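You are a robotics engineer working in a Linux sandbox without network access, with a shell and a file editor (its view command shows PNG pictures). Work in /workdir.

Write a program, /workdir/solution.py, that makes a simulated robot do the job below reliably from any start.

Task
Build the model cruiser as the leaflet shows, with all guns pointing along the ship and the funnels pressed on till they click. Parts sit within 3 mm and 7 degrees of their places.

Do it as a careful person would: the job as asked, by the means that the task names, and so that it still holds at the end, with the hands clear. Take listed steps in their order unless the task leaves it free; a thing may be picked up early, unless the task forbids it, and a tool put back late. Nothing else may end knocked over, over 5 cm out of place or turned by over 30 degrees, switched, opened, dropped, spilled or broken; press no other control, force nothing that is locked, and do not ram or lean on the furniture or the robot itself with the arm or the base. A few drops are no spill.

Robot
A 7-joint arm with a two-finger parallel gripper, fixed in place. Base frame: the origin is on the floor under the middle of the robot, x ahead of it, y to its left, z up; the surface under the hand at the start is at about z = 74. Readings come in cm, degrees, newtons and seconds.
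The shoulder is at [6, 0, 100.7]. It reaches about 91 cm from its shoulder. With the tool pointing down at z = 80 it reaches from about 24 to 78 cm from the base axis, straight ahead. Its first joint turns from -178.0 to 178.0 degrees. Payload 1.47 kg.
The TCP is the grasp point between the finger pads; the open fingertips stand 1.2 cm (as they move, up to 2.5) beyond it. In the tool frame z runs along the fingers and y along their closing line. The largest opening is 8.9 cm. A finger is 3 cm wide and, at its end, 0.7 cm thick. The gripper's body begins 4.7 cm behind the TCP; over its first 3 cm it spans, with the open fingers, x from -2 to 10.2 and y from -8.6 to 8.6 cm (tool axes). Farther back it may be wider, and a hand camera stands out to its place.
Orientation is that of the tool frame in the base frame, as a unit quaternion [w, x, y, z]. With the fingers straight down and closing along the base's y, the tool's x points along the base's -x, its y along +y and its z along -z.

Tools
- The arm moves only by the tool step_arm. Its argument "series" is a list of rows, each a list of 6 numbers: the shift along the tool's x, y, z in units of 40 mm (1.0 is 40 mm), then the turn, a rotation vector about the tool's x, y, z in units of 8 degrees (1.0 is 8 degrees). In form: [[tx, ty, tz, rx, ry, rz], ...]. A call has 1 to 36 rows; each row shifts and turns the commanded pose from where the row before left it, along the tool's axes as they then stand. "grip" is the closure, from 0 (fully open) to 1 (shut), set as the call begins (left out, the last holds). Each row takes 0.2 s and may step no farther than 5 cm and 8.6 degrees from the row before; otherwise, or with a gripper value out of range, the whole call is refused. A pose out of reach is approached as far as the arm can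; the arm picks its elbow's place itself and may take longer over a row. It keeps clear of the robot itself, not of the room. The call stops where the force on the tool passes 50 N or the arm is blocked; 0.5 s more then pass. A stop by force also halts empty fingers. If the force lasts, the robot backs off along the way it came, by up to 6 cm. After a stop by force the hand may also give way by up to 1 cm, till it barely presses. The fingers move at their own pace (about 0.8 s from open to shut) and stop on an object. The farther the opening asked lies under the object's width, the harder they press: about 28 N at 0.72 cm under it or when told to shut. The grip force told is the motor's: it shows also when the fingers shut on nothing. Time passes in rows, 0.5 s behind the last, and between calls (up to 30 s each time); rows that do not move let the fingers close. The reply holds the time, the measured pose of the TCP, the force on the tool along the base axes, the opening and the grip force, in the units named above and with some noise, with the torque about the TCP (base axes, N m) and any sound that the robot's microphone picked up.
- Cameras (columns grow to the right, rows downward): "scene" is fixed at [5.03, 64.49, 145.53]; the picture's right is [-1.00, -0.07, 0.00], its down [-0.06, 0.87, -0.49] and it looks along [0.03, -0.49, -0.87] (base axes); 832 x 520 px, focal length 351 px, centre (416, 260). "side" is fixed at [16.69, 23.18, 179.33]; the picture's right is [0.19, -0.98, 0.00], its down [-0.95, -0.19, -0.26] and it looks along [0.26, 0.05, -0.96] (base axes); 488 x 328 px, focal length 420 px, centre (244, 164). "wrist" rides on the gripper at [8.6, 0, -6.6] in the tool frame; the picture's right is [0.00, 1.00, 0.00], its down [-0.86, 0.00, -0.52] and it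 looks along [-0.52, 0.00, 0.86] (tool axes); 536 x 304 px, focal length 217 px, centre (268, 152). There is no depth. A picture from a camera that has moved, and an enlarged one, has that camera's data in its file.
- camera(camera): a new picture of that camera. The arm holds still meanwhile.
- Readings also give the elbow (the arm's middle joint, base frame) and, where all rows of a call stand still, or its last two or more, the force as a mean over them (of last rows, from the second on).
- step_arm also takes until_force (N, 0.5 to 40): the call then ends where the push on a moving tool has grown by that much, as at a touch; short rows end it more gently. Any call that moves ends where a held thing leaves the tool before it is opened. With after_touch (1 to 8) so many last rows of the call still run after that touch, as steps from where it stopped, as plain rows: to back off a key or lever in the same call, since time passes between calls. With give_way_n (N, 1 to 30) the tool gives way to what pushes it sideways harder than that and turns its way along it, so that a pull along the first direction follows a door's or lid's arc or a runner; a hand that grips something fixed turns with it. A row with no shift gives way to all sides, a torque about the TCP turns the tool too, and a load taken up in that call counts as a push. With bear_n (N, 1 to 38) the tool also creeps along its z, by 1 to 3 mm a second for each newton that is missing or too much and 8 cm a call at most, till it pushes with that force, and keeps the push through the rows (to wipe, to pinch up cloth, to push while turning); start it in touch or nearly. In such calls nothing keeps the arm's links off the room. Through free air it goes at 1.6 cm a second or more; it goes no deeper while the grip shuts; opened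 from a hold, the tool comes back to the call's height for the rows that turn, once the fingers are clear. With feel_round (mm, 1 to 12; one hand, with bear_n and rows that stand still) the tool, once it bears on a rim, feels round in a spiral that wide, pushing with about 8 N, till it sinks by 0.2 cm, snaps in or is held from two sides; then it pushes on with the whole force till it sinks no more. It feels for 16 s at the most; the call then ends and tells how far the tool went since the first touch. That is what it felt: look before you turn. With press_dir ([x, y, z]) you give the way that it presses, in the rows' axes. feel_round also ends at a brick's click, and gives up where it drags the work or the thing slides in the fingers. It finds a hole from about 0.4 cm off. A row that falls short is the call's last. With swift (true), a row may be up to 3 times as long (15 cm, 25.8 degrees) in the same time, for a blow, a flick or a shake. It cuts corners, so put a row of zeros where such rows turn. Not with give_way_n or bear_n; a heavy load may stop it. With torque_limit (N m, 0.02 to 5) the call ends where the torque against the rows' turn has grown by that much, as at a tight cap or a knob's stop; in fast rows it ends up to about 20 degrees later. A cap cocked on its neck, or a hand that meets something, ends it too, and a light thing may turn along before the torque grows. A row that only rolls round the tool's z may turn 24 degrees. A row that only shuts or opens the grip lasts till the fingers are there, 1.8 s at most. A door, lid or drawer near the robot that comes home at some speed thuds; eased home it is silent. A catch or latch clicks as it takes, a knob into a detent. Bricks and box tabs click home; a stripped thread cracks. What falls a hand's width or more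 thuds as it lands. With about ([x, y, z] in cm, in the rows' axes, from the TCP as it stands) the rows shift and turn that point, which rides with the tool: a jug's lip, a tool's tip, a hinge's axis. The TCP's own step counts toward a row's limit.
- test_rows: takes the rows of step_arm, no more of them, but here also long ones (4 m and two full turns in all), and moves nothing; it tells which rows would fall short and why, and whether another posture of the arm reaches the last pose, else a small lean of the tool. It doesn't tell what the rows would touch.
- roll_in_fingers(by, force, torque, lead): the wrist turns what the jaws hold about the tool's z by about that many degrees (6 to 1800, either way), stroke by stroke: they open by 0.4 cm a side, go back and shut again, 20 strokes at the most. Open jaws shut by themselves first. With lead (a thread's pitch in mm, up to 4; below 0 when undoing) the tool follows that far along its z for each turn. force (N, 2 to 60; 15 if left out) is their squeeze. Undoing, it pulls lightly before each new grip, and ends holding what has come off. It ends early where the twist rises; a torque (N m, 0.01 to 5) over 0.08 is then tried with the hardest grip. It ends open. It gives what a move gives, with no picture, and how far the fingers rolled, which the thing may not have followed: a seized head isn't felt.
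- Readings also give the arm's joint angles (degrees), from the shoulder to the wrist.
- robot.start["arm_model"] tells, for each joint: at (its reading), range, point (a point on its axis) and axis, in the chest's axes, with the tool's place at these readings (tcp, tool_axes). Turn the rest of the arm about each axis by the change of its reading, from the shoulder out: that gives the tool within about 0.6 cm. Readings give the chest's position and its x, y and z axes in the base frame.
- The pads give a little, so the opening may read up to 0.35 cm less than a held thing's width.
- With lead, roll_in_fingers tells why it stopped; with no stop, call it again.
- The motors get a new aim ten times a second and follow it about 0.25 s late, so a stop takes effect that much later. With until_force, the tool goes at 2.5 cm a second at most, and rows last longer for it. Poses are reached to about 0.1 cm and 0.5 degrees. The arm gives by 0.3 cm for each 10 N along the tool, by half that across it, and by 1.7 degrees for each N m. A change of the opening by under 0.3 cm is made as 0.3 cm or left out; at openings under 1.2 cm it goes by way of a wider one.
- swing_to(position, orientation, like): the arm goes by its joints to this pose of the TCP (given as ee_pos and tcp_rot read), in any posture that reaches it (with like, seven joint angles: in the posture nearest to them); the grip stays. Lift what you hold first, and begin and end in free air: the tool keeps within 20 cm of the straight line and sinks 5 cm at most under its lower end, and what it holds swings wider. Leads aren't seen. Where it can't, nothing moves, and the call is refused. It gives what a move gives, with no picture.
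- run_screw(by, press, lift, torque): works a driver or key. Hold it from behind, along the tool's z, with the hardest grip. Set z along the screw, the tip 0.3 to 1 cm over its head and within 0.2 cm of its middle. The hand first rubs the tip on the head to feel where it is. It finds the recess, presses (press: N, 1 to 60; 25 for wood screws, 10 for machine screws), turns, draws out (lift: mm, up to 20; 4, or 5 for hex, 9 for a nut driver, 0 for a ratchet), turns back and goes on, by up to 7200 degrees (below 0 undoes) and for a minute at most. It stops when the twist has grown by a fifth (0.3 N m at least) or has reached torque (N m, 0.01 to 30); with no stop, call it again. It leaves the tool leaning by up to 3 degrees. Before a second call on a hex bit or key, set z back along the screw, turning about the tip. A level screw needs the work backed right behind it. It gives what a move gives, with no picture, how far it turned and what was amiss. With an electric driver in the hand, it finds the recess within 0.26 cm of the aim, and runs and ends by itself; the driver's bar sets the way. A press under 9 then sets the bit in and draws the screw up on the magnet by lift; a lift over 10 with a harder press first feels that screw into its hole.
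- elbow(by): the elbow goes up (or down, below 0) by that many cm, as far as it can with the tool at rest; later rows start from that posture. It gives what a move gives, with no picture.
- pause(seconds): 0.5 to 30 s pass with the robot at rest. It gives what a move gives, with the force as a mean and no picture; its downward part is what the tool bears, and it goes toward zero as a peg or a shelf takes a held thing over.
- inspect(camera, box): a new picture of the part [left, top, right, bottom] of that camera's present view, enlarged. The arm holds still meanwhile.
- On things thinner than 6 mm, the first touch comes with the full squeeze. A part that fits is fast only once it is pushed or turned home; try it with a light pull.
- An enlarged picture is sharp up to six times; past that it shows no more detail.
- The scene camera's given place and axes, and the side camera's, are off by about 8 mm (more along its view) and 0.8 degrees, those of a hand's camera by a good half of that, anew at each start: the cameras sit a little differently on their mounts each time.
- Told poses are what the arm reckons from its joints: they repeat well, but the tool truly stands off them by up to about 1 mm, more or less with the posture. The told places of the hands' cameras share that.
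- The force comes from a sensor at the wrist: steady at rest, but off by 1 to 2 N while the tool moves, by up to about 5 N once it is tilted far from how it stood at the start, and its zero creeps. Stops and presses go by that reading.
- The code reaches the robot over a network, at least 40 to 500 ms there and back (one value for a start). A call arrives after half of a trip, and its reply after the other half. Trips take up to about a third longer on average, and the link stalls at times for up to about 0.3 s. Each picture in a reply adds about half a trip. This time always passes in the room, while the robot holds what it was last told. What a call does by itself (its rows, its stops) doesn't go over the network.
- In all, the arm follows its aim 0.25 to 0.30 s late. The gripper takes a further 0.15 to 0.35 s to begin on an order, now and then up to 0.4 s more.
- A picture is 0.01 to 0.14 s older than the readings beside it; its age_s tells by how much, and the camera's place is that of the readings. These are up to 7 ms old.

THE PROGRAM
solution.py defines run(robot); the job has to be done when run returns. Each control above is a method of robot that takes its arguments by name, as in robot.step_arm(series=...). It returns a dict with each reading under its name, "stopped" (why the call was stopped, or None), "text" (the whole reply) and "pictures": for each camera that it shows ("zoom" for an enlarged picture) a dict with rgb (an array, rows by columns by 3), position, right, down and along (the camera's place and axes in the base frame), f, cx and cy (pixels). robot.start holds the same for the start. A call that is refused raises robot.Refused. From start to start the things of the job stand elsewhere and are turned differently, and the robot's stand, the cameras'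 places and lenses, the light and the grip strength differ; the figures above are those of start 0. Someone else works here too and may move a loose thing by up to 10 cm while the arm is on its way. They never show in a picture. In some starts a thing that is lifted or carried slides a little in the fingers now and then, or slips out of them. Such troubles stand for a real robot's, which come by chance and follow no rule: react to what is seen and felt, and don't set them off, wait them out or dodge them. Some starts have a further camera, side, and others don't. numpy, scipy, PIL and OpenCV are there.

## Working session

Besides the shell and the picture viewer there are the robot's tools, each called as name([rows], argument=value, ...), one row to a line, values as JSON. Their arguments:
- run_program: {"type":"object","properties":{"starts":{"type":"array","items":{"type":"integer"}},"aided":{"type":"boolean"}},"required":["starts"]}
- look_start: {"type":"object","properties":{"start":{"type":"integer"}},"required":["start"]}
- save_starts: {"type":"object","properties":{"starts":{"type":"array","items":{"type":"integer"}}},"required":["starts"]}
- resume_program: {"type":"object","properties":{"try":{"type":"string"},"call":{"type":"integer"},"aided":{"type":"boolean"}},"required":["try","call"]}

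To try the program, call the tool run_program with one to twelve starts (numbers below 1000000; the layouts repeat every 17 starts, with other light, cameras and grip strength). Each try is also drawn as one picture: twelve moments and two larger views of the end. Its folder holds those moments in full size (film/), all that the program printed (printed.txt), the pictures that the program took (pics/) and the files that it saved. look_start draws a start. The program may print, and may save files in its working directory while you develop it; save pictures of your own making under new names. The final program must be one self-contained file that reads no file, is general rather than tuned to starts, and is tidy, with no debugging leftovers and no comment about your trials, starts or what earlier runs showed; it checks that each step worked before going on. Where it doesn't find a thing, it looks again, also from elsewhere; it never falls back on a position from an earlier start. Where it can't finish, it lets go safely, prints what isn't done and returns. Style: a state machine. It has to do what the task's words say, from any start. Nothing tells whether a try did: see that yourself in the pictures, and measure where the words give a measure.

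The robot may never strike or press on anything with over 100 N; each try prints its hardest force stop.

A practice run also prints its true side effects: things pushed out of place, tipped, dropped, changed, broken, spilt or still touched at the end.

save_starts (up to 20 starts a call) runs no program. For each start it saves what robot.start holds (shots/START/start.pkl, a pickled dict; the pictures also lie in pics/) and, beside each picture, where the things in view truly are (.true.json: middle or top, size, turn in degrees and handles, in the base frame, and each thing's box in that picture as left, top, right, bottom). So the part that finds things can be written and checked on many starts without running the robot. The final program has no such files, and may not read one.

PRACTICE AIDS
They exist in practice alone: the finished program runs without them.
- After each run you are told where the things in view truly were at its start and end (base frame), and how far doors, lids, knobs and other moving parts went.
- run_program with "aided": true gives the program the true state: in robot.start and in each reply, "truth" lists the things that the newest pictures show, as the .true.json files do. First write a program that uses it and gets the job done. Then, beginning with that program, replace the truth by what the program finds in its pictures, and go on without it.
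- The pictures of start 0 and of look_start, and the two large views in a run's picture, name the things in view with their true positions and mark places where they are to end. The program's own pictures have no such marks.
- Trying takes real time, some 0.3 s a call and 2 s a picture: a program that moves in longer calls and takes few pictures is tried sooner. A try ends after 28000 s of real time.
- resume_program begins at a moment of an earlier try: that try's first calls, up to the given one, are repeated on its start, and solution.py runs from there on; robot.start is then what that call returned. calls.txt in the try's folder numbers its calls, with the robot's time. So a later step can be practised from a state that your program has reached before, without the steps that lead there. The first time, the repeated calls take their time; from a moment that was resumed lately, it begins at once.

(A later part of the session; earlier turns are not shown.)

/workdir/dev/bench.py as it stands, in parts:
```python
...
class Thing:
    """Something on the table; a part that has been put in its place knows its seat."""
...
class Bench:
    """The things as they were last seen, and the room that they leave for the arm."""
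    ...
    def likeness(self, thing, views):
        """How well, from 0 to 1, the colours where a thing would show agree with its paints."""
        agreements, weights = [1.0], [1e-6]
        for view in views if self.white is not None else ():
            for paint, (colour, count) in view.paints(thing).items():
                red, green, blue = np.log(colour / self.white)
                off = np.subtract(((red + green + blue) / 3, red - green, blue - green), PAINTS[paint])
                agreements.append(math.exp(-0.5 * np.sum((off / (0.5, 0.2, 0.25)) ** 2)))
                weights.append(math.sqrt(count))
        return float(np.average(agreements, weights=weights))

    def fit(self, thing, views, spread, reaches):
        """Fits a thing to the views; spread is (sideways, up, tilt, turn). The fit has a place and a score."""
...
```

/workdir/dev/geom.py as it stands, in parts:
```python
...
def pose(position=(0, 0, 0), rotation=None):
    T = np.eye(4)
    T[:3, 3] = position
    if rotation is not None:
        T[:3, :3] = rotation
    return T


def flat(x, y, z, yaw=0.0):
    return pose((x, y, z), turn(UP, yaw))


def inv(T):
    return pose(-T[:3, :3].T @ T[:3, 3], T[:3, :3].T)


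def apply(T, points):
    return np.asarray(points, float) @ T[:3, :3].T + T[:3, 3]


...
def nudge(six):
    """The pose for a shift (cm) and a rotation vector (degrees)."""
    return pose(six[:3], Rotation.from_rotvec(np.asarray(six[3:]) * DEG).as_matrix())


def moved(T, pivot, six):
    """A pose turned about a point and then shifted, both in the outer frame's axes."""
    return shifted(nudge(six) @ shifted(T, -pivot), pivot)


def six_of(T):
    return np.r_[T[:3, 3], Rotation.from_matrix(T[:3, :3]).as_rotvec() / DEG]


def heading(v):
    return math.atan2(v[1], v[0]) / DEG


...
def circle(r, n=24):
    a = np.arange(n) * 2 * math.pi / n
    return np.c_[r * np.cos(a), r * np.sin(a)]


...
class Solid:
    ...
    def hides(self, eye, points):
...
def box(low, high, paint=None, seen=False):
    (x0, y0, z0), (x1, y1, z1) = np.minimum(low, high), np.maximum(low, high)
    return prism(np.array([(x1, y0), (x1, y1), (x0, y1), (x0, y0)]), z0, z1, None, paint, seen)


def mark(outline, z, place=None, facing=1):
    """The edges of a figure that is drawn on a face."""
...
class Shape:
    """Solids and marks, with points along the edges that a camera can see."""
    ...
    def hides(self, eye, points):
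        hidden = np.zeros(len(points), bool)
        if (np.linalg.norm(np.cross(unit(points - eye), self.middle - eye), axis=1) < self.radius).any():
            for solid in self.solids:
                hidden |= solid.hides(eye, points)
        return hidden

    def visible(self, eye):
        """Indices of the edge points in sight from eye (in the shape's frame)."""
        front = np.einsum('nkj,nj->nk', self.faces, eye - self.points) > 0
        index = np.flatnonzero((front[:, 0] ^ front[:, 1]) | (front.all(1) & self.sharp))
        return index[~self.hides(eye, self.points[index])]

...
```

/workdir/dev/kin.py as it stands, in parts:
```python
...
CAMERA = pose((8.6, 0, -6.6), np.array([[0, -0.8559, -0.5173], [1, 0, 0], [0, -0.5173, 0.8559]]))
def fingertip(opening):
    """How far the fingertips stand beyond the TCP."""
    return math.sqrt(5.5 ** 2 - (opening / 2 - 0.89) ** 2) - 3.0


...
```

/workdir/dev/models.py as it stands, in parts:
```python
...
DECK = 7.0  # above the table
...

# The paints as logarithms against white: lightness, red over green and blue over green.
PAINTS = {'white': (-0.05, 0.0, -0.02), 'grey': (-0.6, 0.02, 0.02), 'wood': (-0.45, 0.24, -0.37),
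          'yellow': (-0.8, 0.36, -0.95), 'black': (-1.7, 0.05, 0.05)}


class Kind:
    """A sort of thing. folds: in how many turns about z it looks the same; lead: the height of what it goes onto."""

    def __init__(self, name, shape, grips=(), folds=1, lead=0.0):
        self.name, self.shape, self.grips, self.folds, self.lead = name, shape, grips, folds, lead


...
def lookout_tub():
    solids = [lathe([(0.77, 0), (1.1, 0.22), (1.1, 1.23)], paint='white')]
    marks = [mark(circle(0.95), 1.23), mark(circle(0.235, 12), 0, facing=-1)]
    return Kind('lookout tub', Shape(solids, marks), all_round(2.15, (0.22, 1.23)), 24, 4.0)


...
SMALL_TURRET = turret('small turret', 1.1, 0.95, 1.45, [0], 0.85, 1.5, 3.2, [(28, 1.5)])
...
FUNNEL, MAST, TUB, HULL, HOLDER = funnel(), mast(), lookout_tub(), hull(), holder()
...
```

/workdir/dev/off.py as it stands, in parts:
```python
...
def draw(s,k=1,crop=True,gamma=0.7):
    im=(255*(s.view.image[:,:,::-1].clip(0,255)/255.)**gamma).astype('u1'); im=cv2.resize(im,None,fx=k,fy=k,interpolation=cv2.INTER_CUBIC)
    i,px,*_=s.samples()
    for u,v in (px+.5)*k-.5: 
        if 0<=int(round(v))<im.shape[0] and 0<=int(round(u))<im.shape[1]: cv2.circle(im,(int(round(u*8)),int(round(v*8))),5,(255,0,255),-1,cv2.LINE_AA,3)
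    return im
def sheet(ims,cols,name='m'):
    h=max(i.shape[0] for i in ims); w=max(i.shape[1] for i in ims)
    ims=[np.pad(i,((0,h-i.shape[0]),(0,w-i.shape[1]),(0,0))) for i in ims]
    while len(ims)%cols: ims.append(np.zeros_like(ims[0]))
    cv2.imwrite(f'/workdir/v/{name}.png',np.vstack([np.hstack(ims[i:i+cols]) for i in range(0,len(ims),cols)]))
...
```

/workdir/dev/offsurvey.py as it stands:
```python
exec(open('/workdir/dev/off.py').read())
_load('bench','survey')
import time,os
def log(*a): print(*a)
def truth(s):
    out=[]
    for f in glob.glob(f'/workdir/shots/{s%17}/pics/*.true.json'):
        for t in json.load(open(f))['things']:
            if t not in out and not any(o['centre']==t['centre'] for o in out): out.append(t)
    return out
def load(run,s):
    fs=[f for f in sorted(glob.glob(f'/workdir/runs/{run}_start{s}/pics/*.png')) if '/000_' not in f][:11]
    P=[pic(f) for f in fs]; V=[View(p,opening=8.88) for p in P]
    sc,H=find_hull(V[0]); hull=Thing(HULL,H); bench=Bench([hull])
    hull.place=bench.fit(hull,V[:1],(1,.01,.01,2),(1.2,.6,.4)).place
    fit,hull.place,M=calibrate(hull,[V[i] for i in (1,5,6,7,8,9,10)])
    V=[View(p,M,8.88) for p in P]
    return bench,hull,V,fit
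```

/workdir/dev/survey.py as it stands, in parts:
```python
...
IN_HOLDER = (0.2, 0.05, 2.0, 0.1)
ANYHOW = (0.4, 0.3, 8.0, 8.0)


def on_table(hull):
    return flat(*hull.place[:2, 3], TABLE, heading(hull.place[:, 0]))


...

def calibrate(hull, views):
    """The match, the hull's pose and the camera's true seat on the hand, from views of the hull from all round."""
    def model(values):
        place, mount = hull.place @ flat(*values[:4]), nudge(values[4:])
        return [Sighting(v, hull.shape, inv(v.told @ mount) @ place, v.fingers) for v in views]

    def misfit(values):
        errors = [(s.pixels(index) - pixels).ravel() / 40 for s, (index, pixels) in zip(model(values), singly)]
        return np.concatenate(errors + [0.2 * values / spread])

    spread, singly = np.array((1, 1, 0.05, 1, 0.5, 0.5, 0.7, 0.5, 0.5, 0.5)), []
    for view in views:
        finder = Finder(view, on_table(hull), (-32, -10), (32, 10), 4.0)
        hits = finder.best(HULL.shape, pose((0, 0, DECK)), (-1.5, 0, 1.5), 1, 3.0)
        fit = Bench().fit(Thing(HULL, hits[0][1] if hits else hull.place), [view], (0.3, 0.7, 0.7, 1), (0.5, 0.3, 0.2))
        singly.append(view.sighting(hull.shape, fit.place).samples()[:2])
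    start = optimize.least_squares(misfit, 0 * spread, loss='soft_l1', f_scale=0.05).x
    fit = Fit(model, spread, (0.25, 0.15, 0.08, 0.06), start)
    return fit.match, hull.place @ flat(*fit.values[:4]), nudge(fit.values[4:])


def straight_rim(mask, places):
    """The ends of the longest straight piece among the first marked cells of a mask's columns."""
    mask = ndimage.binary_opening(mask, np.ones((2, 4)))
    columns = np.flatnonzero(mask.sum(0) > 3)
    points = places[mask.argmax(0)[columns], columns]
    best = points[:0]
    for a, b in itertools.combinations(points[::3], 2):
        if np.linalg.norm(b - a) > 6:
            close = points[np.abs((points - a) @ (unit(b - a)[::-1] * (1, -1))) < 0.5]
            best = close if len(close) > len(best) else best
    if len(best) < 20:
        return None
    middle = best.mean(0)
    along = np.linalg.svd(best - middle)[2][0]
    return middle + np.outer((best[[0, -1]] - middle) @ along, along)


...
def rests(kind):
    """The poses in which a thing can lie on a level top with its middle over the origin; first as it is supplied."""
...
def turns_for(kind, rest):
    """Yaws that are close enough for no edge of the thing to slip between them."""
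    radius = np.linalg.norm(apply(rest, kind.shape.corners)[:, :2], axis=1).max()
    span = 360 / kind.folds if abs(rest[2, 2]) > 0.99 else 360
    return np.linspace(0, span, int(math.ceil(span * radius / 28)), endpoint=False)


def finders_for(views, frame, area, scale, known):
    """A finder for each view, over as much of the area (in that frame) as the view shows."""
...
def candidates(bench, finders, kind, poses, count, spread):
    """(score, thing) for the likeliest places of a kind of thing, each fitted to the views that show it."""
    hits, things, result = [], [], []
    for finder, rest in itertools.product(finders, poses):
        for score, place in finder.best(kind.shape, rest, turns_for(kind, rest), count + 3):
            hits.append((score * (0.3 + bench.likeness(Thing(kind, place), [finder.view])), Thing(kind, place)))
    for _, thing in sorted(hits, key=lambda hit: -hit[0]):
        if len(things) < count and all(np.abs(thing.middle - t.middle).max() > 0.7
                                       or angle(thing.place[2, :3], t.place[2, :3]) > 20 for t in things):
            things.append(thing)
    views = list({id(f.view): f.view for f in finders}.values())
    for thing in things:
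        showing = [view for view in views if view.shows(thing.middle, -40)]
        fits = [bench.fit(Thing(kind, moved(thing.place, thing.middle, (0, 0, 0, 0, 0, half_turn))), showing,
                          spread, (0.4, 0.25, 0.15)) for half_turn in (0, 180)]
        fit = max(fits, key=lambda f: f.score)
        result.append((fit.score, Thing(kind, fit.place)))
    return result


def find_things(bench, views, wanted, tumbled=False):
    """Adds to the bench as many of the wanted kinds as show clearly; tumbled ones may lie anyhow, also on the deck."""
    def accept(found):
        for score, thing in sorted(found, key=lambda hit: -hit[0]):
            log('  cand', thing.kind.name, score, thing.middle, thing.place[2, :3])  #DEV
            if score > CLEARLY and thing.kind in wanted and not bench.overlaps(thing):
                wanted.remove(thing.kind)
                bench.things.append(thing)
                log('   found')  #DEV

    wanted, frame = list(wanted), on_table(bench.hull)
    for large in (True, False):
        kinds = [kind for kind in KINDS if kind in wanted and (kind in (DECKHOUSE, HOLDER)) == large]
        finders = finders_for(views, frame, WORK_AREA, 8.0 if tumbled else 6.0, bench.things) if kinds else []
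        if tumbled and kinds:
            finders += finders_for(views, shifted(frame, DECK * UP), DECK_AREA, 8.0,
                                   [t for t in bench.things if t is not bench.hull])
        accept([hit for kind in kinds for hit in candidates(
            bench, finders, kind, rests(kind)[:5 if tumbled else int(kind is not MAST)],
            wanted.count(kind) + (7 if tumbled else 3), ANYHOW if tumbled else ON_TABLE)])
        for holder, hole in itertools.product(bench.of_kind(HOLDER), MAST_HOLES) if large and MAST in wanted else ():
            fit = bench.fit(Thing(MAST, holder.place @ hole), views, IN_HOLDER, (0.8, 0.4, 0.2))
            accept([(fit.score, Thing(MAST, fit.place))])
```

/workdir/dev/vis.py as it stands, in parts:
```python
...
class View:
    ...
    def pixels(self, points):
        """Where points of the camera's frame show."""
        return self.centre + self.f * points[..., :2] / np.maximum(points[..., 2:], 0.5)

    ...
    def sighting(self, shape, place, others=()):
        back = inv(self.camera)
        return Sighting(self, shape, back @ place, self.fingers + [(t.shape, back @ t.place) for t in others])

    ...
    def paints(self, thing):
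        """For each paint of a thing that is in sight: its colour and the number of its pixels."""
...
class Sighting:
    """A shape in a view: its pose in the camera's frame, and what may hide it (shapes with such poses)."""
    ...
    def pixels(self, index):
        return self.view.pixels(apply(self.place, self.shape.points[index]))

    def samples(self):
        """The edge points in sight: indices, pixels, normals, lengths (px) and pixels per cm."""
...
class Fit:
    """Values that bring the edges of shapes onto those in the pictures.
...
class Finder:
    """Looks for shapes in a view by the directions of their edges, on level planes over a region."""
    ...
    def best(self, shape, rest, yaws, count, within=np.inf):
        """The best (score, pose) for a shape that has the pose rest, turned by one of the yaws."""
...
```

View /workdir/v/m.png

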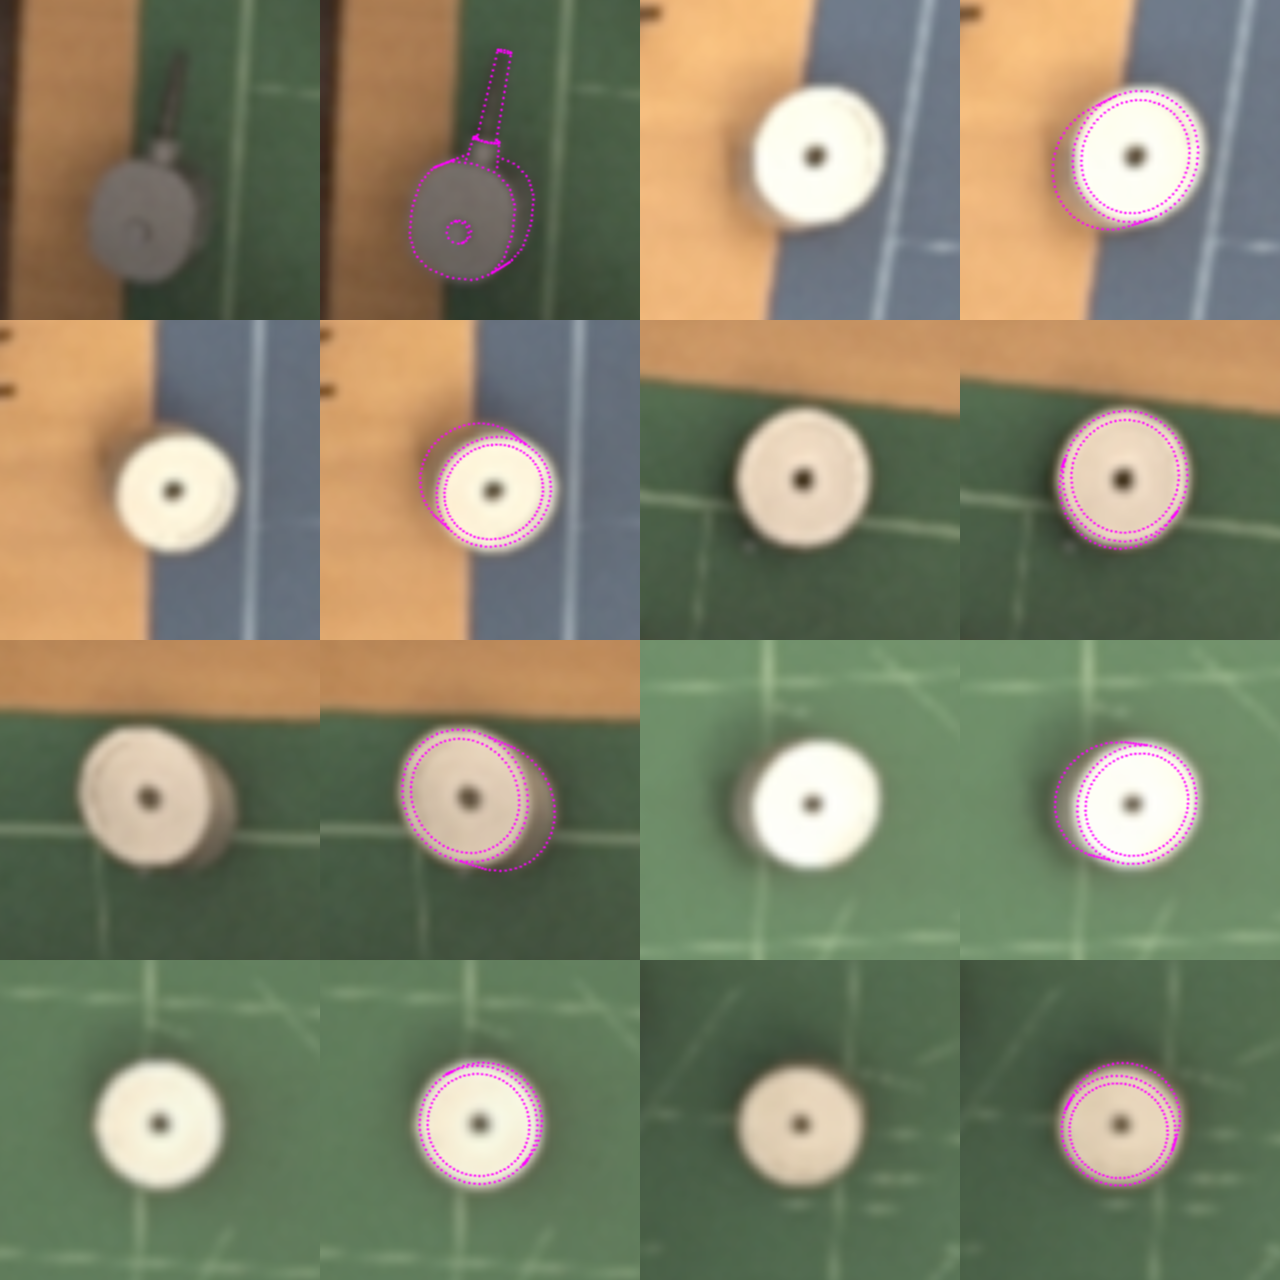

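```bash
cd /workdir && cat > /tmp/t7.py <<'EOF'
exec(open('/workdir/dev/offsurvey.py').read())
for s in (22,23,20,25,17):
    bench,hull,V,m=load('013',s)
    M=inv(V[0].told)@V[0].camera
    W=[V[i] for i in (0,1,5,6,7,8,9,10)]
    S=[]
    for v in W:
        f=bench.fit(hull,[v],(1,1,1,1),(.6,.3,.15,.08)); sg=v.sighting(hull.shape,f.place); S.append(sg.samples()[:2])
    def res(x,mode,split=False):
        place,mount=hull.place@nudge(np.r_[x[:3],x[13:15]*('t' in mode),x[3]]),nudge(x[4:10]); out=[]
        for v,(i,px) in zip(W,S):
            P=apply(inv(v.told@mount)@place,hull.shape.points[i]); n=P[:,:2]/P[:,2:]
            n=n*(1+x[10]*('f' in mode)+x[15]*('k' in mode)*(n**2).sum(1,keepdims=True))+x[11:13]*('c' in mode)
            out.append((v.centre+v.f*n-px).ravel())
        return out if split else np.concatenate(out+[x*.3])
    for mode in ('','t','f','k','fc','fckt'):
        r=optimize.least_squares(res,np.r_[0,0,0,0,six_of(M),np.zeros(6)],args=(mode,))
        print(s,mode.ljust(5),np.round([np.sqrt((e**2).mean()) for e in res(r.x,mode,True)],2),r.x.round(3))
    print([json.load(open(f[:-3]+'json')).get('age_s') for f in sorted(glob.glob(f'/workdir/runs/013_start{s}/pics/*.png'))])
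EOF
python3 /tmp/t7.py; cat runs/013_start22/log.txt | cut -c1-170
```

```text
22       [0.38 1.   0.98 0.51 0.84 0.86 0.81 0.97] [-0.007 -0.008 -0.239 -0.011  0.217  0.186 -0.505  0.209 -0.531 -0.125  0.     0.     0.     0.     0.     0.   ]
22 t     [0.4  0.98 1.02 0.5  0.89 0.87 0.73 0.93] [-0.007 -0.008 -0.22  -0.014  0.213  0.211 -0.521  0.245 -0.522 -0.123  0.    -0.     0.     0.246 -0.05   0.   ]
22 f     [0.44 0.94 0.92 0.56 0.84 0.82 0.79 0.94] [-0.006 -0.01  -0.227 -0.012  0.214  0.136 -0.26   0.113 -0.528 -0.124 -0.009  0.     0.     0.     0.     0.   ]
22 k     [0.38 1.   0.99 0.52 0.84 0.85 0.8  0.96] [-0.007 -0.008 -0.251 -0.011  0.217  0.163 -0.474  0.175 -0.53  -0.125  0.     0.     0.     0.     0.    -0.003]
22 fc    [0.45 0.96 0.89 0.54 0.83 0.82 0.8  0.93] [-0.008 -0.01  -0.195 -0.013  0.239  0.182 -0.34  -0.06  -0.431 -0.119 -0.008  0.003  0.004  0.     0.     0.   ]
22 fckt  [0.47 0.93 0.91 0.53 0.89 0.87 0.73 0.87] [-0.008 -0.009 -0.188 -0.016  0.238  0.188 -0.292  0.12  -0.399 -0.113 -0.01   0.003  0.001  0.179 -0.066  0.004]
[0.042, 0.043, 0.028, 0.045, 0.018, 0.038, 0.016, 0.026, 0.037, 0.044, 0.024, 0.021, 0.048, 0.034]
23       [0.19 0.25 0.41 0.1  0.39 0.35 0.89 0.61] [-0.013 -0.004  0.005 -0.006  0.327 -0.242  0.212  0.127 -0.217  0.046  0.     0.     0.     0.     0.     0.   ]
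23 t     [0.19 0.25 0.41 0.09 0.37 0.35 0.85 0.61] [-0.013 -0.005  0.001 -0.005  0.328 -0.247  0.215  0.118 -0.219  0.046  0.     0.     0.    -0.266  0.002  0.   ]
23 f     [0.1  0.18 0.31 0.17 0.35 0.28 0.96 0.49] [-0.013  0.001 -0.031 -0.006  0.327 -0.237  0.01   0.167 -0.217  0.047  0.008  0.     0.     0.     0.     0.   ]
23 k     [0.17 0.25 0.41 0.14 0.37 0.33 0.89 0.59] [-0.013 -0.004  0.008 -0.007  0.33  -0.22   0.172  0.164 -0.223  0.047  0.     0.     0.     0.     0.     0.006]
23 fc    [0.09 0.18 0.31 0.18 0.36 0.28 0.95 0.49] [-0.014  0.    -0.027 -0.006  0.337 -0.227 -0.015  0.058 -0.182  0.049  0.009  0.001  0.002  0.     0.     0.   ]
23 fckt  [0.09 0.18 0.3  0.19 0.34 0.28 0.92 0.5 ] [-0.014 -0.001 -0.027 -0.006  0.337 -0.226 -0.034 -0.085 -0.19   0.048  0.009  0.001  0.005 -0.267  0.002 -0.001]
[0.063, 0.099, 0.033, 0.041, 0.044, 0.026, 0.039, 0.038, 0.024, 0.044, 0.032, 0.031, 0.023, 0.019]
20       [0.14 0.18 0.13 0.14 0.34 0.39 0.25 0.35] [ 0.    -0.    -0.095 -0.005 -0.062 -0.497  0.462 -0.35  -0.212 -0.024  0.     0.     0.     0.     0.     0.   ]
20 t     [0.13 0.18 0.12 0.13 0.34 0.41 0.2  0.33] [ 0.    -0.001 -0.103 -0.008 -0.066 -0.506  0.468 -0.364 -0.205 -0.021 -0.     0.     0.    -0.123 -0.047  0.   ]
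20 f     [0.11 0.18 0.13 0.14 0.3  0.4  0.26 0.35] [ 0.     0.    -0.103 -0.005 -0.062 -0.482  0.375 -0.317 -0.212 -0.024  0.003  0.     0.     0.     0.     0.   ]
20 k     [0.13 0.16 0.15 0.15 0.33 0.39 0.25 0.35] [ 0.    -0.    -0.086 -0.005 -0.062 -0.478  0.436 -0.321 -0.213 -0.024  0.     0.     0.     0.     0.     0.003]
20 fc    [0.12 0.15 0.08 0.08 0.32 0.39 0.25 0.35] [ 0.002  0.    -0.09  -0.003 -0.091 -0.465  0.341 -0.378 -0.339 -0.034  0.004 -0.003  0.002  0.     0.     0.   ]
20 fckt  [0.11 0.14 0.09 0.08 0.33 0.4  0.21 0.34] [ 0.002 -0.    -0.09  -0.005 -0.09  -0.465  0.337 -0.432 -0.32  -0.031  0.004 -0.003  0.002 -0.128 -0.036  0.001]
[0.075, 0.077, 0.021, 0.023, 0.034, 0.028, 0.03, 0.046, 0.029, 0.041, 0.048, 0.05, 0.035, 0.023]
25       [0.17 0.35 0.27 0.19 0.25 0.24 0.51 0.42] [ 0.001 -0.001  0.057  0.    -0.081  0.051  0.615  0.066 -0.105 -0.08   0.     0.     0.     0.     0.     0.   ]
25 t     [0.17 0.34 0.33 0.2  0.29 0.29 0.41 0.34] [ 0.001 -0.001  0.066 -0.003 -0.086  0.064  0.606  0.085 -0.093 -0.077 -0.     0.     0.     0.156 -0.068  0.   ]
25 f     [0.18 0.34 0.27 0.19 0.25 0.24 0.5  0.42] [ 0.001 -0.001  0.058  0.    -0.081  0.046  0.638  0.056 -0.105 -0.08  -0.001  0.     0.     0.     0.     0.   ]
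25 k     [0.17 0.35 0.27 0.19 0.25 0.25 0.51 0.42] [ 0.001 -0.001  0.061  0.    -0.08   0.059  0.605  0.078 -0.106 -0.08   0.     0.     0.     0.     0.     0.001]
25 fc    [0.18 0.34 0.27 0.19 0.26 0.24 0.5  0.42] [ 0.001 -0.001  0.059  0.001 -0.086  0.048  0.633  0.049 -0.127 -0.082 -0.001 -0.001  0.     0.     0.     0.   ]
25 fckt  [0.19 0.33 0.3  0.2  0.29 0.29 0.41 0.34] [ 0.001 -0.001  0.063 -0.003 -0.086  0.051  0.675  0.211 -0.095 -0.077 -0.003 -0.    -0.003  0.175 -0.07   0.003]
[0.085, 0.037, 0.022, 0.038, 0.041, 0.022, 0.024, 0.025, 0.028, 0.05, 0.044, 0.022, 0.02, 0.031]
17       [0.19 0.26 0.06 0.12 0.15 0.22 0.11 0.18] [-0.001 -0.001  0.014 -0.     0.371 -0.021  0.391  0.075  0.056 -0.106  0.     0.     0.     0.     0.     0.   ]
17 t     [0.19 0.26 0.06 0.12 0.15 0.22 0.11 0.17] [-0.001 -0.001  0.018 -0.001  0.371 -0.015  0.387  0.084  0.057 -0.105 -0.    -0.    -0.     0.059 -0.004  0.   ]
17 f     [0.15 0.26 0.04 0.14 0.13 0.25 0.11 0.15] [-0.    -0.001  0.007 -0.     0.371 -0.01   0.326  0.098  0.057 -0.105  0.002  0.     0.     0.     0.     0.   ]
17 k     [0.18 0.25 0.05 0.14 0.14 0.24 0.1  0.16] [-0.001 -0.001  0.022 -0.     0.372 -0.004  0.367  0.101  0.054 -0.106  0.     0.     0.     0.     0.     0.003]
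17 fc    [0.15 0.24 0.06 0.13 0.15 0.26 0.11 0.14] [ 0.    -0.001  0.022  0.     0.361  0.009  0.284 -0.009  0.003 -0.109  0.003 -0.001  0.002  0.     0.     0.   ]
17 fckt  [0.16 0.24 0.05 0.13 0.14 0.26 0.11 0.13] [ 0.    -0.001  0.024  0.     0.361  0.011  0.292  0.03   0.002 -0.109  0.003 -0.001  0.002  0.047  0.001  0.001]
[0.028, 0.025, 0.05, 0.046, 0.036, 0.048, 0.047, 0.027, 0.026, 0.036, 0.048, 0.024, 0.037, 0.037]
   0.4    . [ 15.57  34.74 111.74] w 8.89 0.2 F [0. 0. 0.] j [  76.  -22.   -1.  114.   -0.   88. -105.]  
   1.9    . [ 48.4   46.74 110.78] w 8.89 0.0 F [-0.2  0.1  0.1] j [55. 15. -8. 82.  3. 63. -2.]  
   1.9 want [ 48.5   46.75 110.81] [[48. 15.  0. 82. -0. 63.  0.]] [0.] [56.63]
   2.5 0.7 0.718 [ 51.61  48.87  81.    -0.    -0.   -44.98]
   2.5    . [ 34.94  60.04 105.89] w 8.89 0.0 F [ 0.2 -0.2 -0.2] j [70. 23. -6. 78. -4. 60. 19.]  
   2.5 want [ 34.85  60.05 105.81] [[66. 23.  0. 78. -7. 60. 20.]] [0.] [57.5]
   2.5    . [ 20.37  46.21 105.8 ] w 8.89 0.1 F [ 0.2 -0.1 -0.2] j [ 78. -12.  -0. 120. -15.  56.  44.]  
   2.5 want [ 20.32  46.29 105.81] [[ 78. -11.   0. 120. -14.  57.  43.]] [0.] [43.27]
   2.5    . [ 36.18  30.61 105.8 ] w 8.89 0.1 F [0.1 0.5 0.2] j [ 73. -27. -23. 132. -15.  54.  11.]  
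   2.5 want [ 36.11  30.5  105.81] [[ 45. -25.   0. 133.  -0.  52.   0.]] [0.] [37.48]
   2.6    . [ 51.89  14.63 105.84] w 8.89 0.0 F [ 0.   0.1 -0.1] j [ 72. -21. -52. 120.  -8.  56. -27.]  
   2.6 want [ 51.92  14.72 105.81] [[ 13. -12.   0. 120.  14.  57. -44.]] [0.] [43.08]
   2.6    . [ 65.71  29.25 105.95] w 8.89 0.0 F [-0.1 -0.2  0.1] j [ 62.  32. -54.  77.  37.  67. -35.]  
   2.6 want [ 65.65  29.26 105.81] [[ 24.  23.   0.  79.   7.  60. -20.]] [0.] [57.35]
   2.6    . [ 50.18  44.64 105.83] w 8.89 0.1 F [-0.1 -0.1 -0.1] j [ 94.  24. -60.  90.  26.  58. -15.]  
   2.6 want [ 50.25  44.65 105.81] [[45. 14.  0. 91. -0. 55.  0.]] [0.] [53.81]
   2.7    . [ 50.15  44.62 105.84] w 8.89 0.1 F [ 0.1 -0.2 -0.5] j [44. 14.  1. 92.  0. 54.  0.]  
   2.7    . [42.87 57.65 96.53] w 8.89 0.0 F [-0.4  0.2  0.2] j [ 60.  53.  -6.  39.   5.  89. 103.]  
   2.7 want [42.85 57.6  96.55] [[ 57.  52.   0.  40.   0.  88. 104.]] [1.25] [64.15]
   2.7    . [61.04 39.07 96.44] w 8.89 0.0 F [-0.3  0.  -0.3] j [ 40.  48. -11.  48.   8.  85. 101.]  
   2.7 want [61.03 39.09 96.55] [[ 35.  47.   0.  48.   0.  85. 104.]] [0.59] [63.32]
   2.8    . [60.42 40.03 96.52] w 8.89 0.1 F [ 0.1 -0.1 -0.5] j [ 27.  49.  22.  48. -16.  85. -98.]  
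   2.8 want [60.32 40.07 96.55] [[  36.   47.    0.   48.    0.   85. -104.]] [0.59] [63.32]
   2.8    . [41.73 58.32 96.59] w 8.89 0.1 F [ 0.1 -0.2 -0.3] j [ 49.  53.  25.  40. -20.  89. -98.]  
   2.8 want [41.82 58.24 96.55] [[  58.   52.    0.   40.    0.   88. -104.]] [1.25] [64.15]
```

```bash
cd /workdir && python3 - <<'EOF'
s=open('dev/survey.py').read()
i=s.index('def calibrate(');j=s.index('def straight_rim')
s=s[:i]+'''def calibrate(hull, views):
    """The hull's pose and the camera's true seat on the hand, from views of the hull from all round; or None."""
    def misfit(values):
        place, mount = hull.place @ flat(*values[:4]), nudge(values[4:])
        errors = [(Sighting(view, hull.shape, inv(view.told @ mount) @ place).pixels(index) - pixels).ravel()
                  / math.sqrt(len(index)) for view, index, pixels in singly]
        return np.concatenate(errors + [0.25 * values / (1, 1, 0.1, 1, 0.4, 0.4, 0.5, 0.4, 0.4, 0.4)])

    singly = []
    for view in views:
        finder = Finder(view, on_table(hull), (-32, -10), (32, 10), 4.0)
        hits = finder.best(HULL.shape, pose((0, 0, DECK)), (-1.5, 0, 1.5), 1, 3.0)
        fit = Bench().fit(Thing(HULL, hits[0][1] if hits else hull.place), [view], (0.5, 0.7, 0.7, 1), FINE)
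        if fit.match > 0.6:
            singly.append((view, *view.sighting(hull.shape, fit.place).samples()[:2]))
    solution = optimize.least_squares(misfit, np.zeros(10))
    log('calibrate', len(singly), solution.cost, solution.x)  #DEV
    if len(singly) < len(views) - 2 or solution.cost > 4 * len(singly):
        return None
    return hull.place @ flat(*solution.x[:4]), nudge(solution.x[4:])


'''+s[j:]
s=s.replace("ANYHOW = (0.4, 0.3, 8.0, 8.0)\n","ANYHOW = (0.4, 0.3, 8.0, 8.0)\nFINE = (0.5, 0.3, 0.18, 0.1, 0.06)  # the reaches of a fit in a near view\n")
open('dev/survey.py','w').write(s)
s=open('dev/offsurvey.py').read()
s=s.replace("fit,hull.place,M=calibrate(hull,[V[i] for i in (1,5,6,7,8,9,10)])","hull.place,M=calibrate(hull,[V[i] for i in (0,1,5,6,7,8,9,10)]); fit=1")
open('dev/offsurvey.py','w').write(s)
s=open('dev/geom.py').read()
s=s.replace("        return index[~self.hides(eye, self.points[index])]","        return index[~self.hides(eye, self.points[index])] if len(self.solids) > 1 else index")
open('dev/geom.py','w').write(s)
s=open('dev/models.py').read()
s=s.replace("marks = [mark(circle(0.95), 1.23), mark(circle(0.235, 12), 0, facing=-1)]","marks = [mark(circle(0.235, 12), 1.0), mark(circle(0.235, 12), 0, facing=-1)]")
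s=s.replace("'yellow': (-0.8, 0.36, -0.95), 'black': (-1.7, 0.05, 0.05)}","'yellow': (-0.75, 0.35, -0.87), 'black': (-1.6, 0.08, -0.18)}")
open('dev/models.py','w').write(s)
s=open('dev/bench.py').read()
s=s.replace("off / (0.5, 0.2, 0.25)","off / (0.33, 0.2, 0.25)")
open('dev/bench.py','w').write(s)
EOF
cat > /tmp/t8.py <<'EOF'
exec(open('/workdir/dev/offsurvey.py').read())
def pads(o):
    tip=fingertip(o)
    return Shape([box((-1.5,s*o/2,tip-3.9),(1.5,s*(o/2+.7),tip),seen=True) for s in (-1,1)])
ims=[]
for s in range(17,26):
    bench,hull,V,m=load('013',s)
    M=inv(V[0].told)@V[0].camera; sh=pads(8.88)
    F=Fit(lambda x:[Sighting(v,sh,inv(CAMERA@M)@nudge(np.r_[x,0,0,0])) for v in V[7:]+V[:1]],(.3,.3,.3),(.4,.2,.1))
    print(s,hull.place[:3,3],truth(s)[0]['centre'][:2],'pads',F.values,F.error,np.round(F.matches,2))
    if s in (17,22): ims+=[draw(Sighting(v,sh,inv(CAMERA@M)@nudge(np.r_[F.values,0,0,0])),1.5) for v in (V[7],V[9])]
sheet(ims,2)
EOF
python3 /tmp/t8.py
```

```text
calibrate 8 0.27568744927784117 [ 0.433  0.036  0.012  0.104  0.366 -0.029  0.398  0.068  0.067 -0.103]
17 [47.24  46.633 81.02 ] [47.2, 46.6] pads [ 0.165 -0.002 -0.085] [0.01  0.006 0.011] [0.   0.   0.   0.   0.53]
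calibrate 8 0.4834001339537526 [-0.138  0.127 -0.05   0.446 -0.194  0.034 -0.021  0.265  0.133 -0.442]
18 [46.436 63.571 80.95 ] [46.4, 63.5] pads [ 0.064  0.007 -0.092] [0.01  0.006 0.011] [0.  0.  0.  0.  0.6]
calibrate 8 0.40518798349368235 [ 0.337  0.707  0.054 -0.247  0.076 -0.731 -0.137 -0.042  0.269  0.258]
19 [55.214 47.405 81.056] [55.2, 47.4] pads [ 0.236 -0.007 -0.161] [0.012 0.007 0.019] [0.  0.  0.  0.  0.5]
calibrate 8 0.5570880789868153 [-0.248  0.152 -0.011  0.011 -0.073 -0.358  0.36  -0.15  -0.191 -0.019]
20 [51.391 48.71  80.995] [51.3, 48.8] pads [ 0.212 -0.022 -0.108] [0.01  0.006 0.013] [0.   0.   0.   0.   0.54]
calibrate 8 0.7256076639676347 [ 0.61  -0.436 -0.042  0.136  0.52   0.321  1.278  0.11  -0.59  -0.159]
21 [47.015 52.581 80.961] [47.1, 52.6] pads [ 0.095  0.006 -0.147] [0.009 0.006 0.01 ] [0.   0.   0.   0.   0.46]
calibrate 8 5.640382293666233 [-0.274 -0.04  -0.165 -0.006  0.209  0.347 -0.63   0.419 -0.515 -0.102]
22 [51.393 49.033 80.831] [51.3, 48.8] pads [-0.005  0.047  0.067] [0.007 0.005 0.008] [0.58 0.68 0.78 0.78 0.61]
calibrate 8 1.00644477109967 [ 0.139  0.352  0.001 -0.025  0.28  -0.223  0.185  0.154 -0.126  0.045]
23 [51.821 52.56  81.008] [51.9, 52.7] pads [ 0.19   0.006 -0.114] [0.011 0.006 0.011] [0.   0.   0.   0.   0.53]
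calibrate 8 0.7000137953522441 [ 0.297 -0.257 -0.008  0.327  0.304  0.093 -0.161 -0.269  0.019 -0.287]
24 [51.421 48.786 80.991] [51.3, 48.8] pads [ 0.132  0.046 -0.101] [0.012 0.007 0.01 ] [0.   0.   0.   0.13 0.5 ]
calibrate 8 0.8780799817491497 [-0.033 -0.133  0.069  0.053 -0.082  0.009  0.649  0.02  -0.102 -0.082]
25 [55.922  3.235 81.074] [55.8, 3.3] pads [ 0.145 -0.006 -0.096] [0.01  0.006 0.01 ] [0.   0.   0.   0.   0.53]
```

View /workdir/v/m.png

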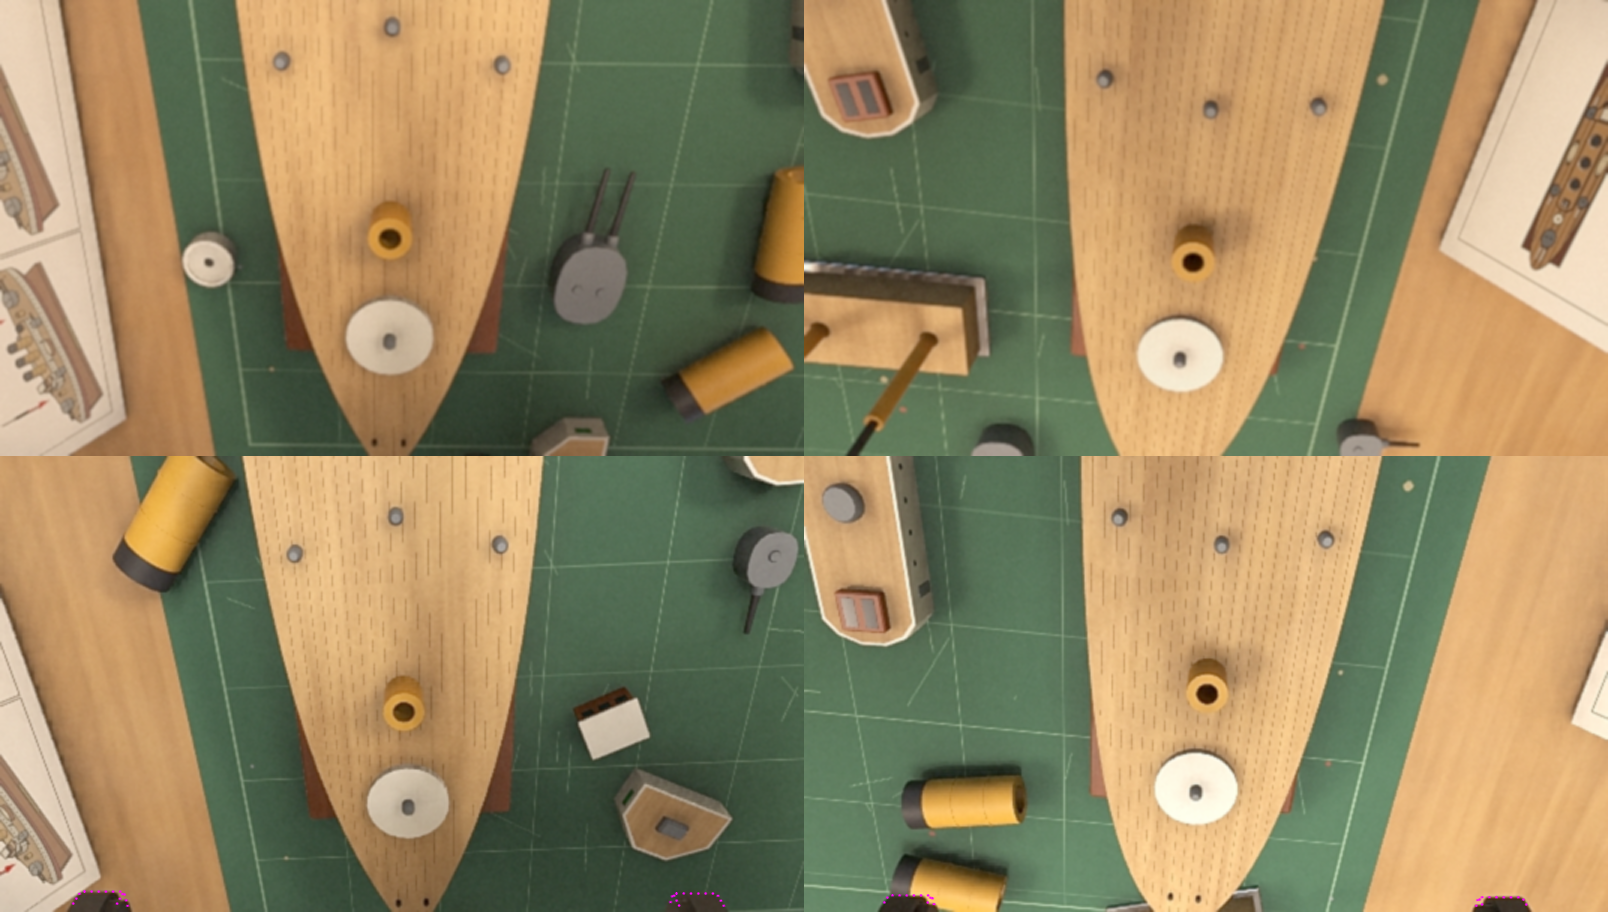

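```bash
cd /workdir && cat > /tmp/t9.py <<'EOF'
exec(open('/workdir/dev/offsurvey.py').read())
bench,hull,V,m=load('013',17)
R=[v.paints(hull) for v in V[1:]]
bench.white=np.median([r['white'][0] for r in R if 'white' in r and r['white'][1]>300],0)
F=finders_for(V[1:7],on_table(hull),WORK_AREA,6.0,[hull])
k=SMALL_TURRET; r=rests(k)[0]
for sc,p in F[0].best(k.shape,r,turns_for(k,r),14):
    th=Thing(k,p); print('%.2f %.2f'%(sc,bench.likeness(th,[V[1]])),th.middle,heading(p[:,0]),[np.log(c/bench.white).round(2) for c,n in V[1].paints(th).values()])
EOF
python3 /tmp/t9.py
```

```text
calibrate 8 0.27568744927784117 [ 0.433  0.036  0.012  0.104  0.366 -0.029  0.398  0.068  0.067 -0.103]
0.56 0.33 [41.198 63.859 74.805] 121.8036776086308 [array([-0.08, -0.12, -0.12], dtype=float32)]
0.55 0.33 [39.558 65.519 74.805] -32.4820366769292 [array([-0.08, -0.12, -0.12], dtype=float32)]
0.43 0.29 [22.942 65.735 74.805] -122.48203667719925 [array([-1.13, -1.15, -1.06], dtype=float32)]
0.42 0.32 [41.445 65.744 74.805] -135.33917953432922 [array([-0.08, -0.12, -0.12], dtype=float32)]
0.40 0.29 [21.519 64.329 74.805] 31.803677608720804 [array([-1.13, -1.15, -1.06], dtype=float32)]
0.33 0.02 [15.597 59.415 74.805] 57.51796332298078 [array([-0.85, -1.19, -1.54], dtype=float32)]
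0.31 0.05 [24.133 67.85  74.805] -148.1963223914592 [array([-0.56, -0.91, -1.28], dtype=float32)]
0.31 0.05 [25.081 68.787 74.805] -148.1963223914592 [array([-0.52, -0.87, -1.25], dtype=float32)]
0.31 0.00 [20.569 63.156 74.805] -6.767750962669189 [array([-2.02, -1.73, -1.9 ], dtype=float32)]
0.31 0.00 [18.449 63.405 74.805] 31.803677608720804 [array([-1.11, -1.43, -1.78], dtype=float32)]
0.31 0.00 [17.25  59.876 74.805] -58.196322391549224 [array([-1.84, -1.45, -1.65], dtype=float32)]
0.31 0.05 [30.061 73.943 74.805] -148.1963223914592 [array([-0.44, -0.79, -1.2 ], dtype=float32)]
0.31 0.00 [43.075 62.434 74.805] 121.8036776086308 [array([-1.54, -1.14, -1.37], dtype=float32)]
0.31 0.05 [28.52  72.42  74.805] 57.51796332298078 [array([-0.44, -0.79, -1.2 ], dtype=float32)]
```

```bash
cd /workdir && python3 - <<'EOF'
s=open('dev/models.py').read()
i=s.index('# The paints as'); j=s.index('class Kind:')
s=s[:i]+'''# The paints as logarithms against white: least and most lightness, red over green, blue over green.
PAINTS = {'white': (-0.3, 0.5, 0.0, -0.02), 'grey': (-1.15, -0.3, 0.02, 0.02), 'wood': (-1.0, -0.1, 0.24, -0.37),
          'yellow': (-1.3, -0.3, 0.35, -0.87), 'black': (-3.0, -1.2, 0.08, -0.18)}


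'''+s[j:]
open('dev/models.py','w').write(s)
s=open('dev/bench.py').read()
s=s.replace('''                off = np.subtract(((red + green + blue) / 3, red - green, blue - green), PAINTS[paint])
                agreements.append(math.exp(-0.5 * np.sum((off / (0.33, 0.2, 0.25)) ** 2)))
''','''                least, most, redness, blueness = PAINTS[paint]
                light = (red + green + blue) / 3
                off = np.array([light - np.clip(light, least, most), red - green - redness, blue - green - blueness])
                agreements.append(math.exp(-0.5 * np.sum((off / (0.2, 0.18, 0.25)) ** 2)))
''')
open('dev/bench.py','w').write(s)
s=open('dev/survey.py').read()
s=s.replace('''        fits = [bench.fit(Thing(kind, moved(thing.place, thing.middle, (0, 0, 0, 0, 0, half_turn))), showing,
                          spread, (0.4, 0.25, 0.15)) for half_turn in (0, 180)]
''','''        starts = [moved(thing.place, thing.middle, (0, 0, 0, 0, 0, half_turn)) for half_turn in (0, 180)]
        starts += [thing.place @ flat(0, 0, 0, swing) for swing in (-18, 18) if kind is SMALL_TURRET]
        fits = [bench.fit(Thing(kind, start), showing, spread, (0.4, 0.25, 0.15)) for start in starts]
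''')
open('dev/survey.py','w').write(s)
EOF
sed -i '/for k in (FUNNEL,MAST):/,/print(); break/d' /tmp/t4.py
(python3 /tmp/t4.py 17 18 19 20 > /tmp/a.txt 2>&1 &  python3 /tmp/t4.py 21 22 23 24 25 > /tmp/b.txt 2>&1; wait); cat /tmp/a.txt /tmp/b.txt | grep -E "==|small|tub|mast \["
```

```text
== 17 11s 17
   mast [0.72, 0.59] [] err 0.06 0.06
   lookout tub [0.85, 0.7] [0.59, 0.49] err 0.04 0.08
   small turret [0.74, 0.66, 0.66] [0.5, 0.48] err 0.1 0.04 0.04
== 18 11s 18
   mast [0.81, 0.76] [] err 0.07 0.04
   lookout tub [0.91, 0.89] [0.62, 0.61] err 0.05 0.04
   small turret [0.8, 0.77, 0.76, 0.75] [0.53, 0.47] err 0.01 0.05 0.01 0.04
== 19 11s 18
   mast [0.5, 0.75] [] err 0.08 0.09
   small turret [0.84, 0.83, 0.71, 0.69] [0.57, 0.45] err 0.05 0.03 0.11 0.05
   lookout tub [0.84, 0.75] [0.65, 0.45] err 0.03 0.01
== 20 11s 18
   mast [0.55, 0.54] [] err 0.19 0.2
   lookout tub [0.86, 0.71] [0.64, 0.6] err 0.11 0.09
   small turret [0.82, 0.82, 0.8, 0.62] [0.65, 0.49] err 0.09 0.21 0.15 0.13
== 21 13s 18
   mast [0.72, 0.7] [] err 0.12 0.1
   small turret [0.86, 0.76, 0.75, 0.72] [0.65, 0.51] err 0.01 0.05 0.12 0.15
   lookout tub [0.82, 0.77] [0.67, 0.48] err 0.1 0.13
== 22 13s 18
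   mast [0.61, 0.59] [] err 0.18 0.22
   small turret [0.7, 0.65, 0.62, 0.6] [0.56, 0.53] err 0.37 0.39 0.42 0.36
   lookout tub [0.68, 0.67] [0.61, 0.43] err 0.41 0.38
== 23 11s 18
   mast [0.63, 0.65] [] err 0.19 0.14
   small turret [0.77, 0.73, 0.69, 0.67] [0.57, 0.5] err 0.22 0.13 0.19 0.12
   lookout tub [0.66, 0.6] [0.39, 0.38] err 0.14 0.15
== 24 11s 18
   mast [0.66, 0.7] [] err 0.15 0.15
   lookout tub [0.85, 0.79] [0.44, 0.42] err 0.08 0.08
   small turret [0.75, 0.73, 0.72, 0.7] [0.6, 0.56] err 0.04 0.09 0.08 0.15
== 25 10s 18
   mast [0.57, 0.46] [] err 0.11 0.21
   lookout tub [0.93, 0.8] [0.61, 0.51] err 0.07 0.16
   small turret [0.84, 0.83, 0.82, 0.72] [0.61, 0.54] err 0.14 0.11 0.11 0.16
```

```bash
cd /workdir && sed -i 's/    for large in (True, False):/    for large in (True, False, False):/' dev/survey.py && python3 /tmp/t4.py 17 | grep -E "==|small|tub|mast \["
```

```text
== 17 11s 18
   mast [0.72, 0.59] [] err 0.06 0.06
   lookout tub [0.85, 0.7] [0.59, 0.49] err 0.04 0.08
   small turret [0.74, 0.66, 0.66, 0.66] [0.5, 0.48] err 0.1 0.04 0.04 0.06
```

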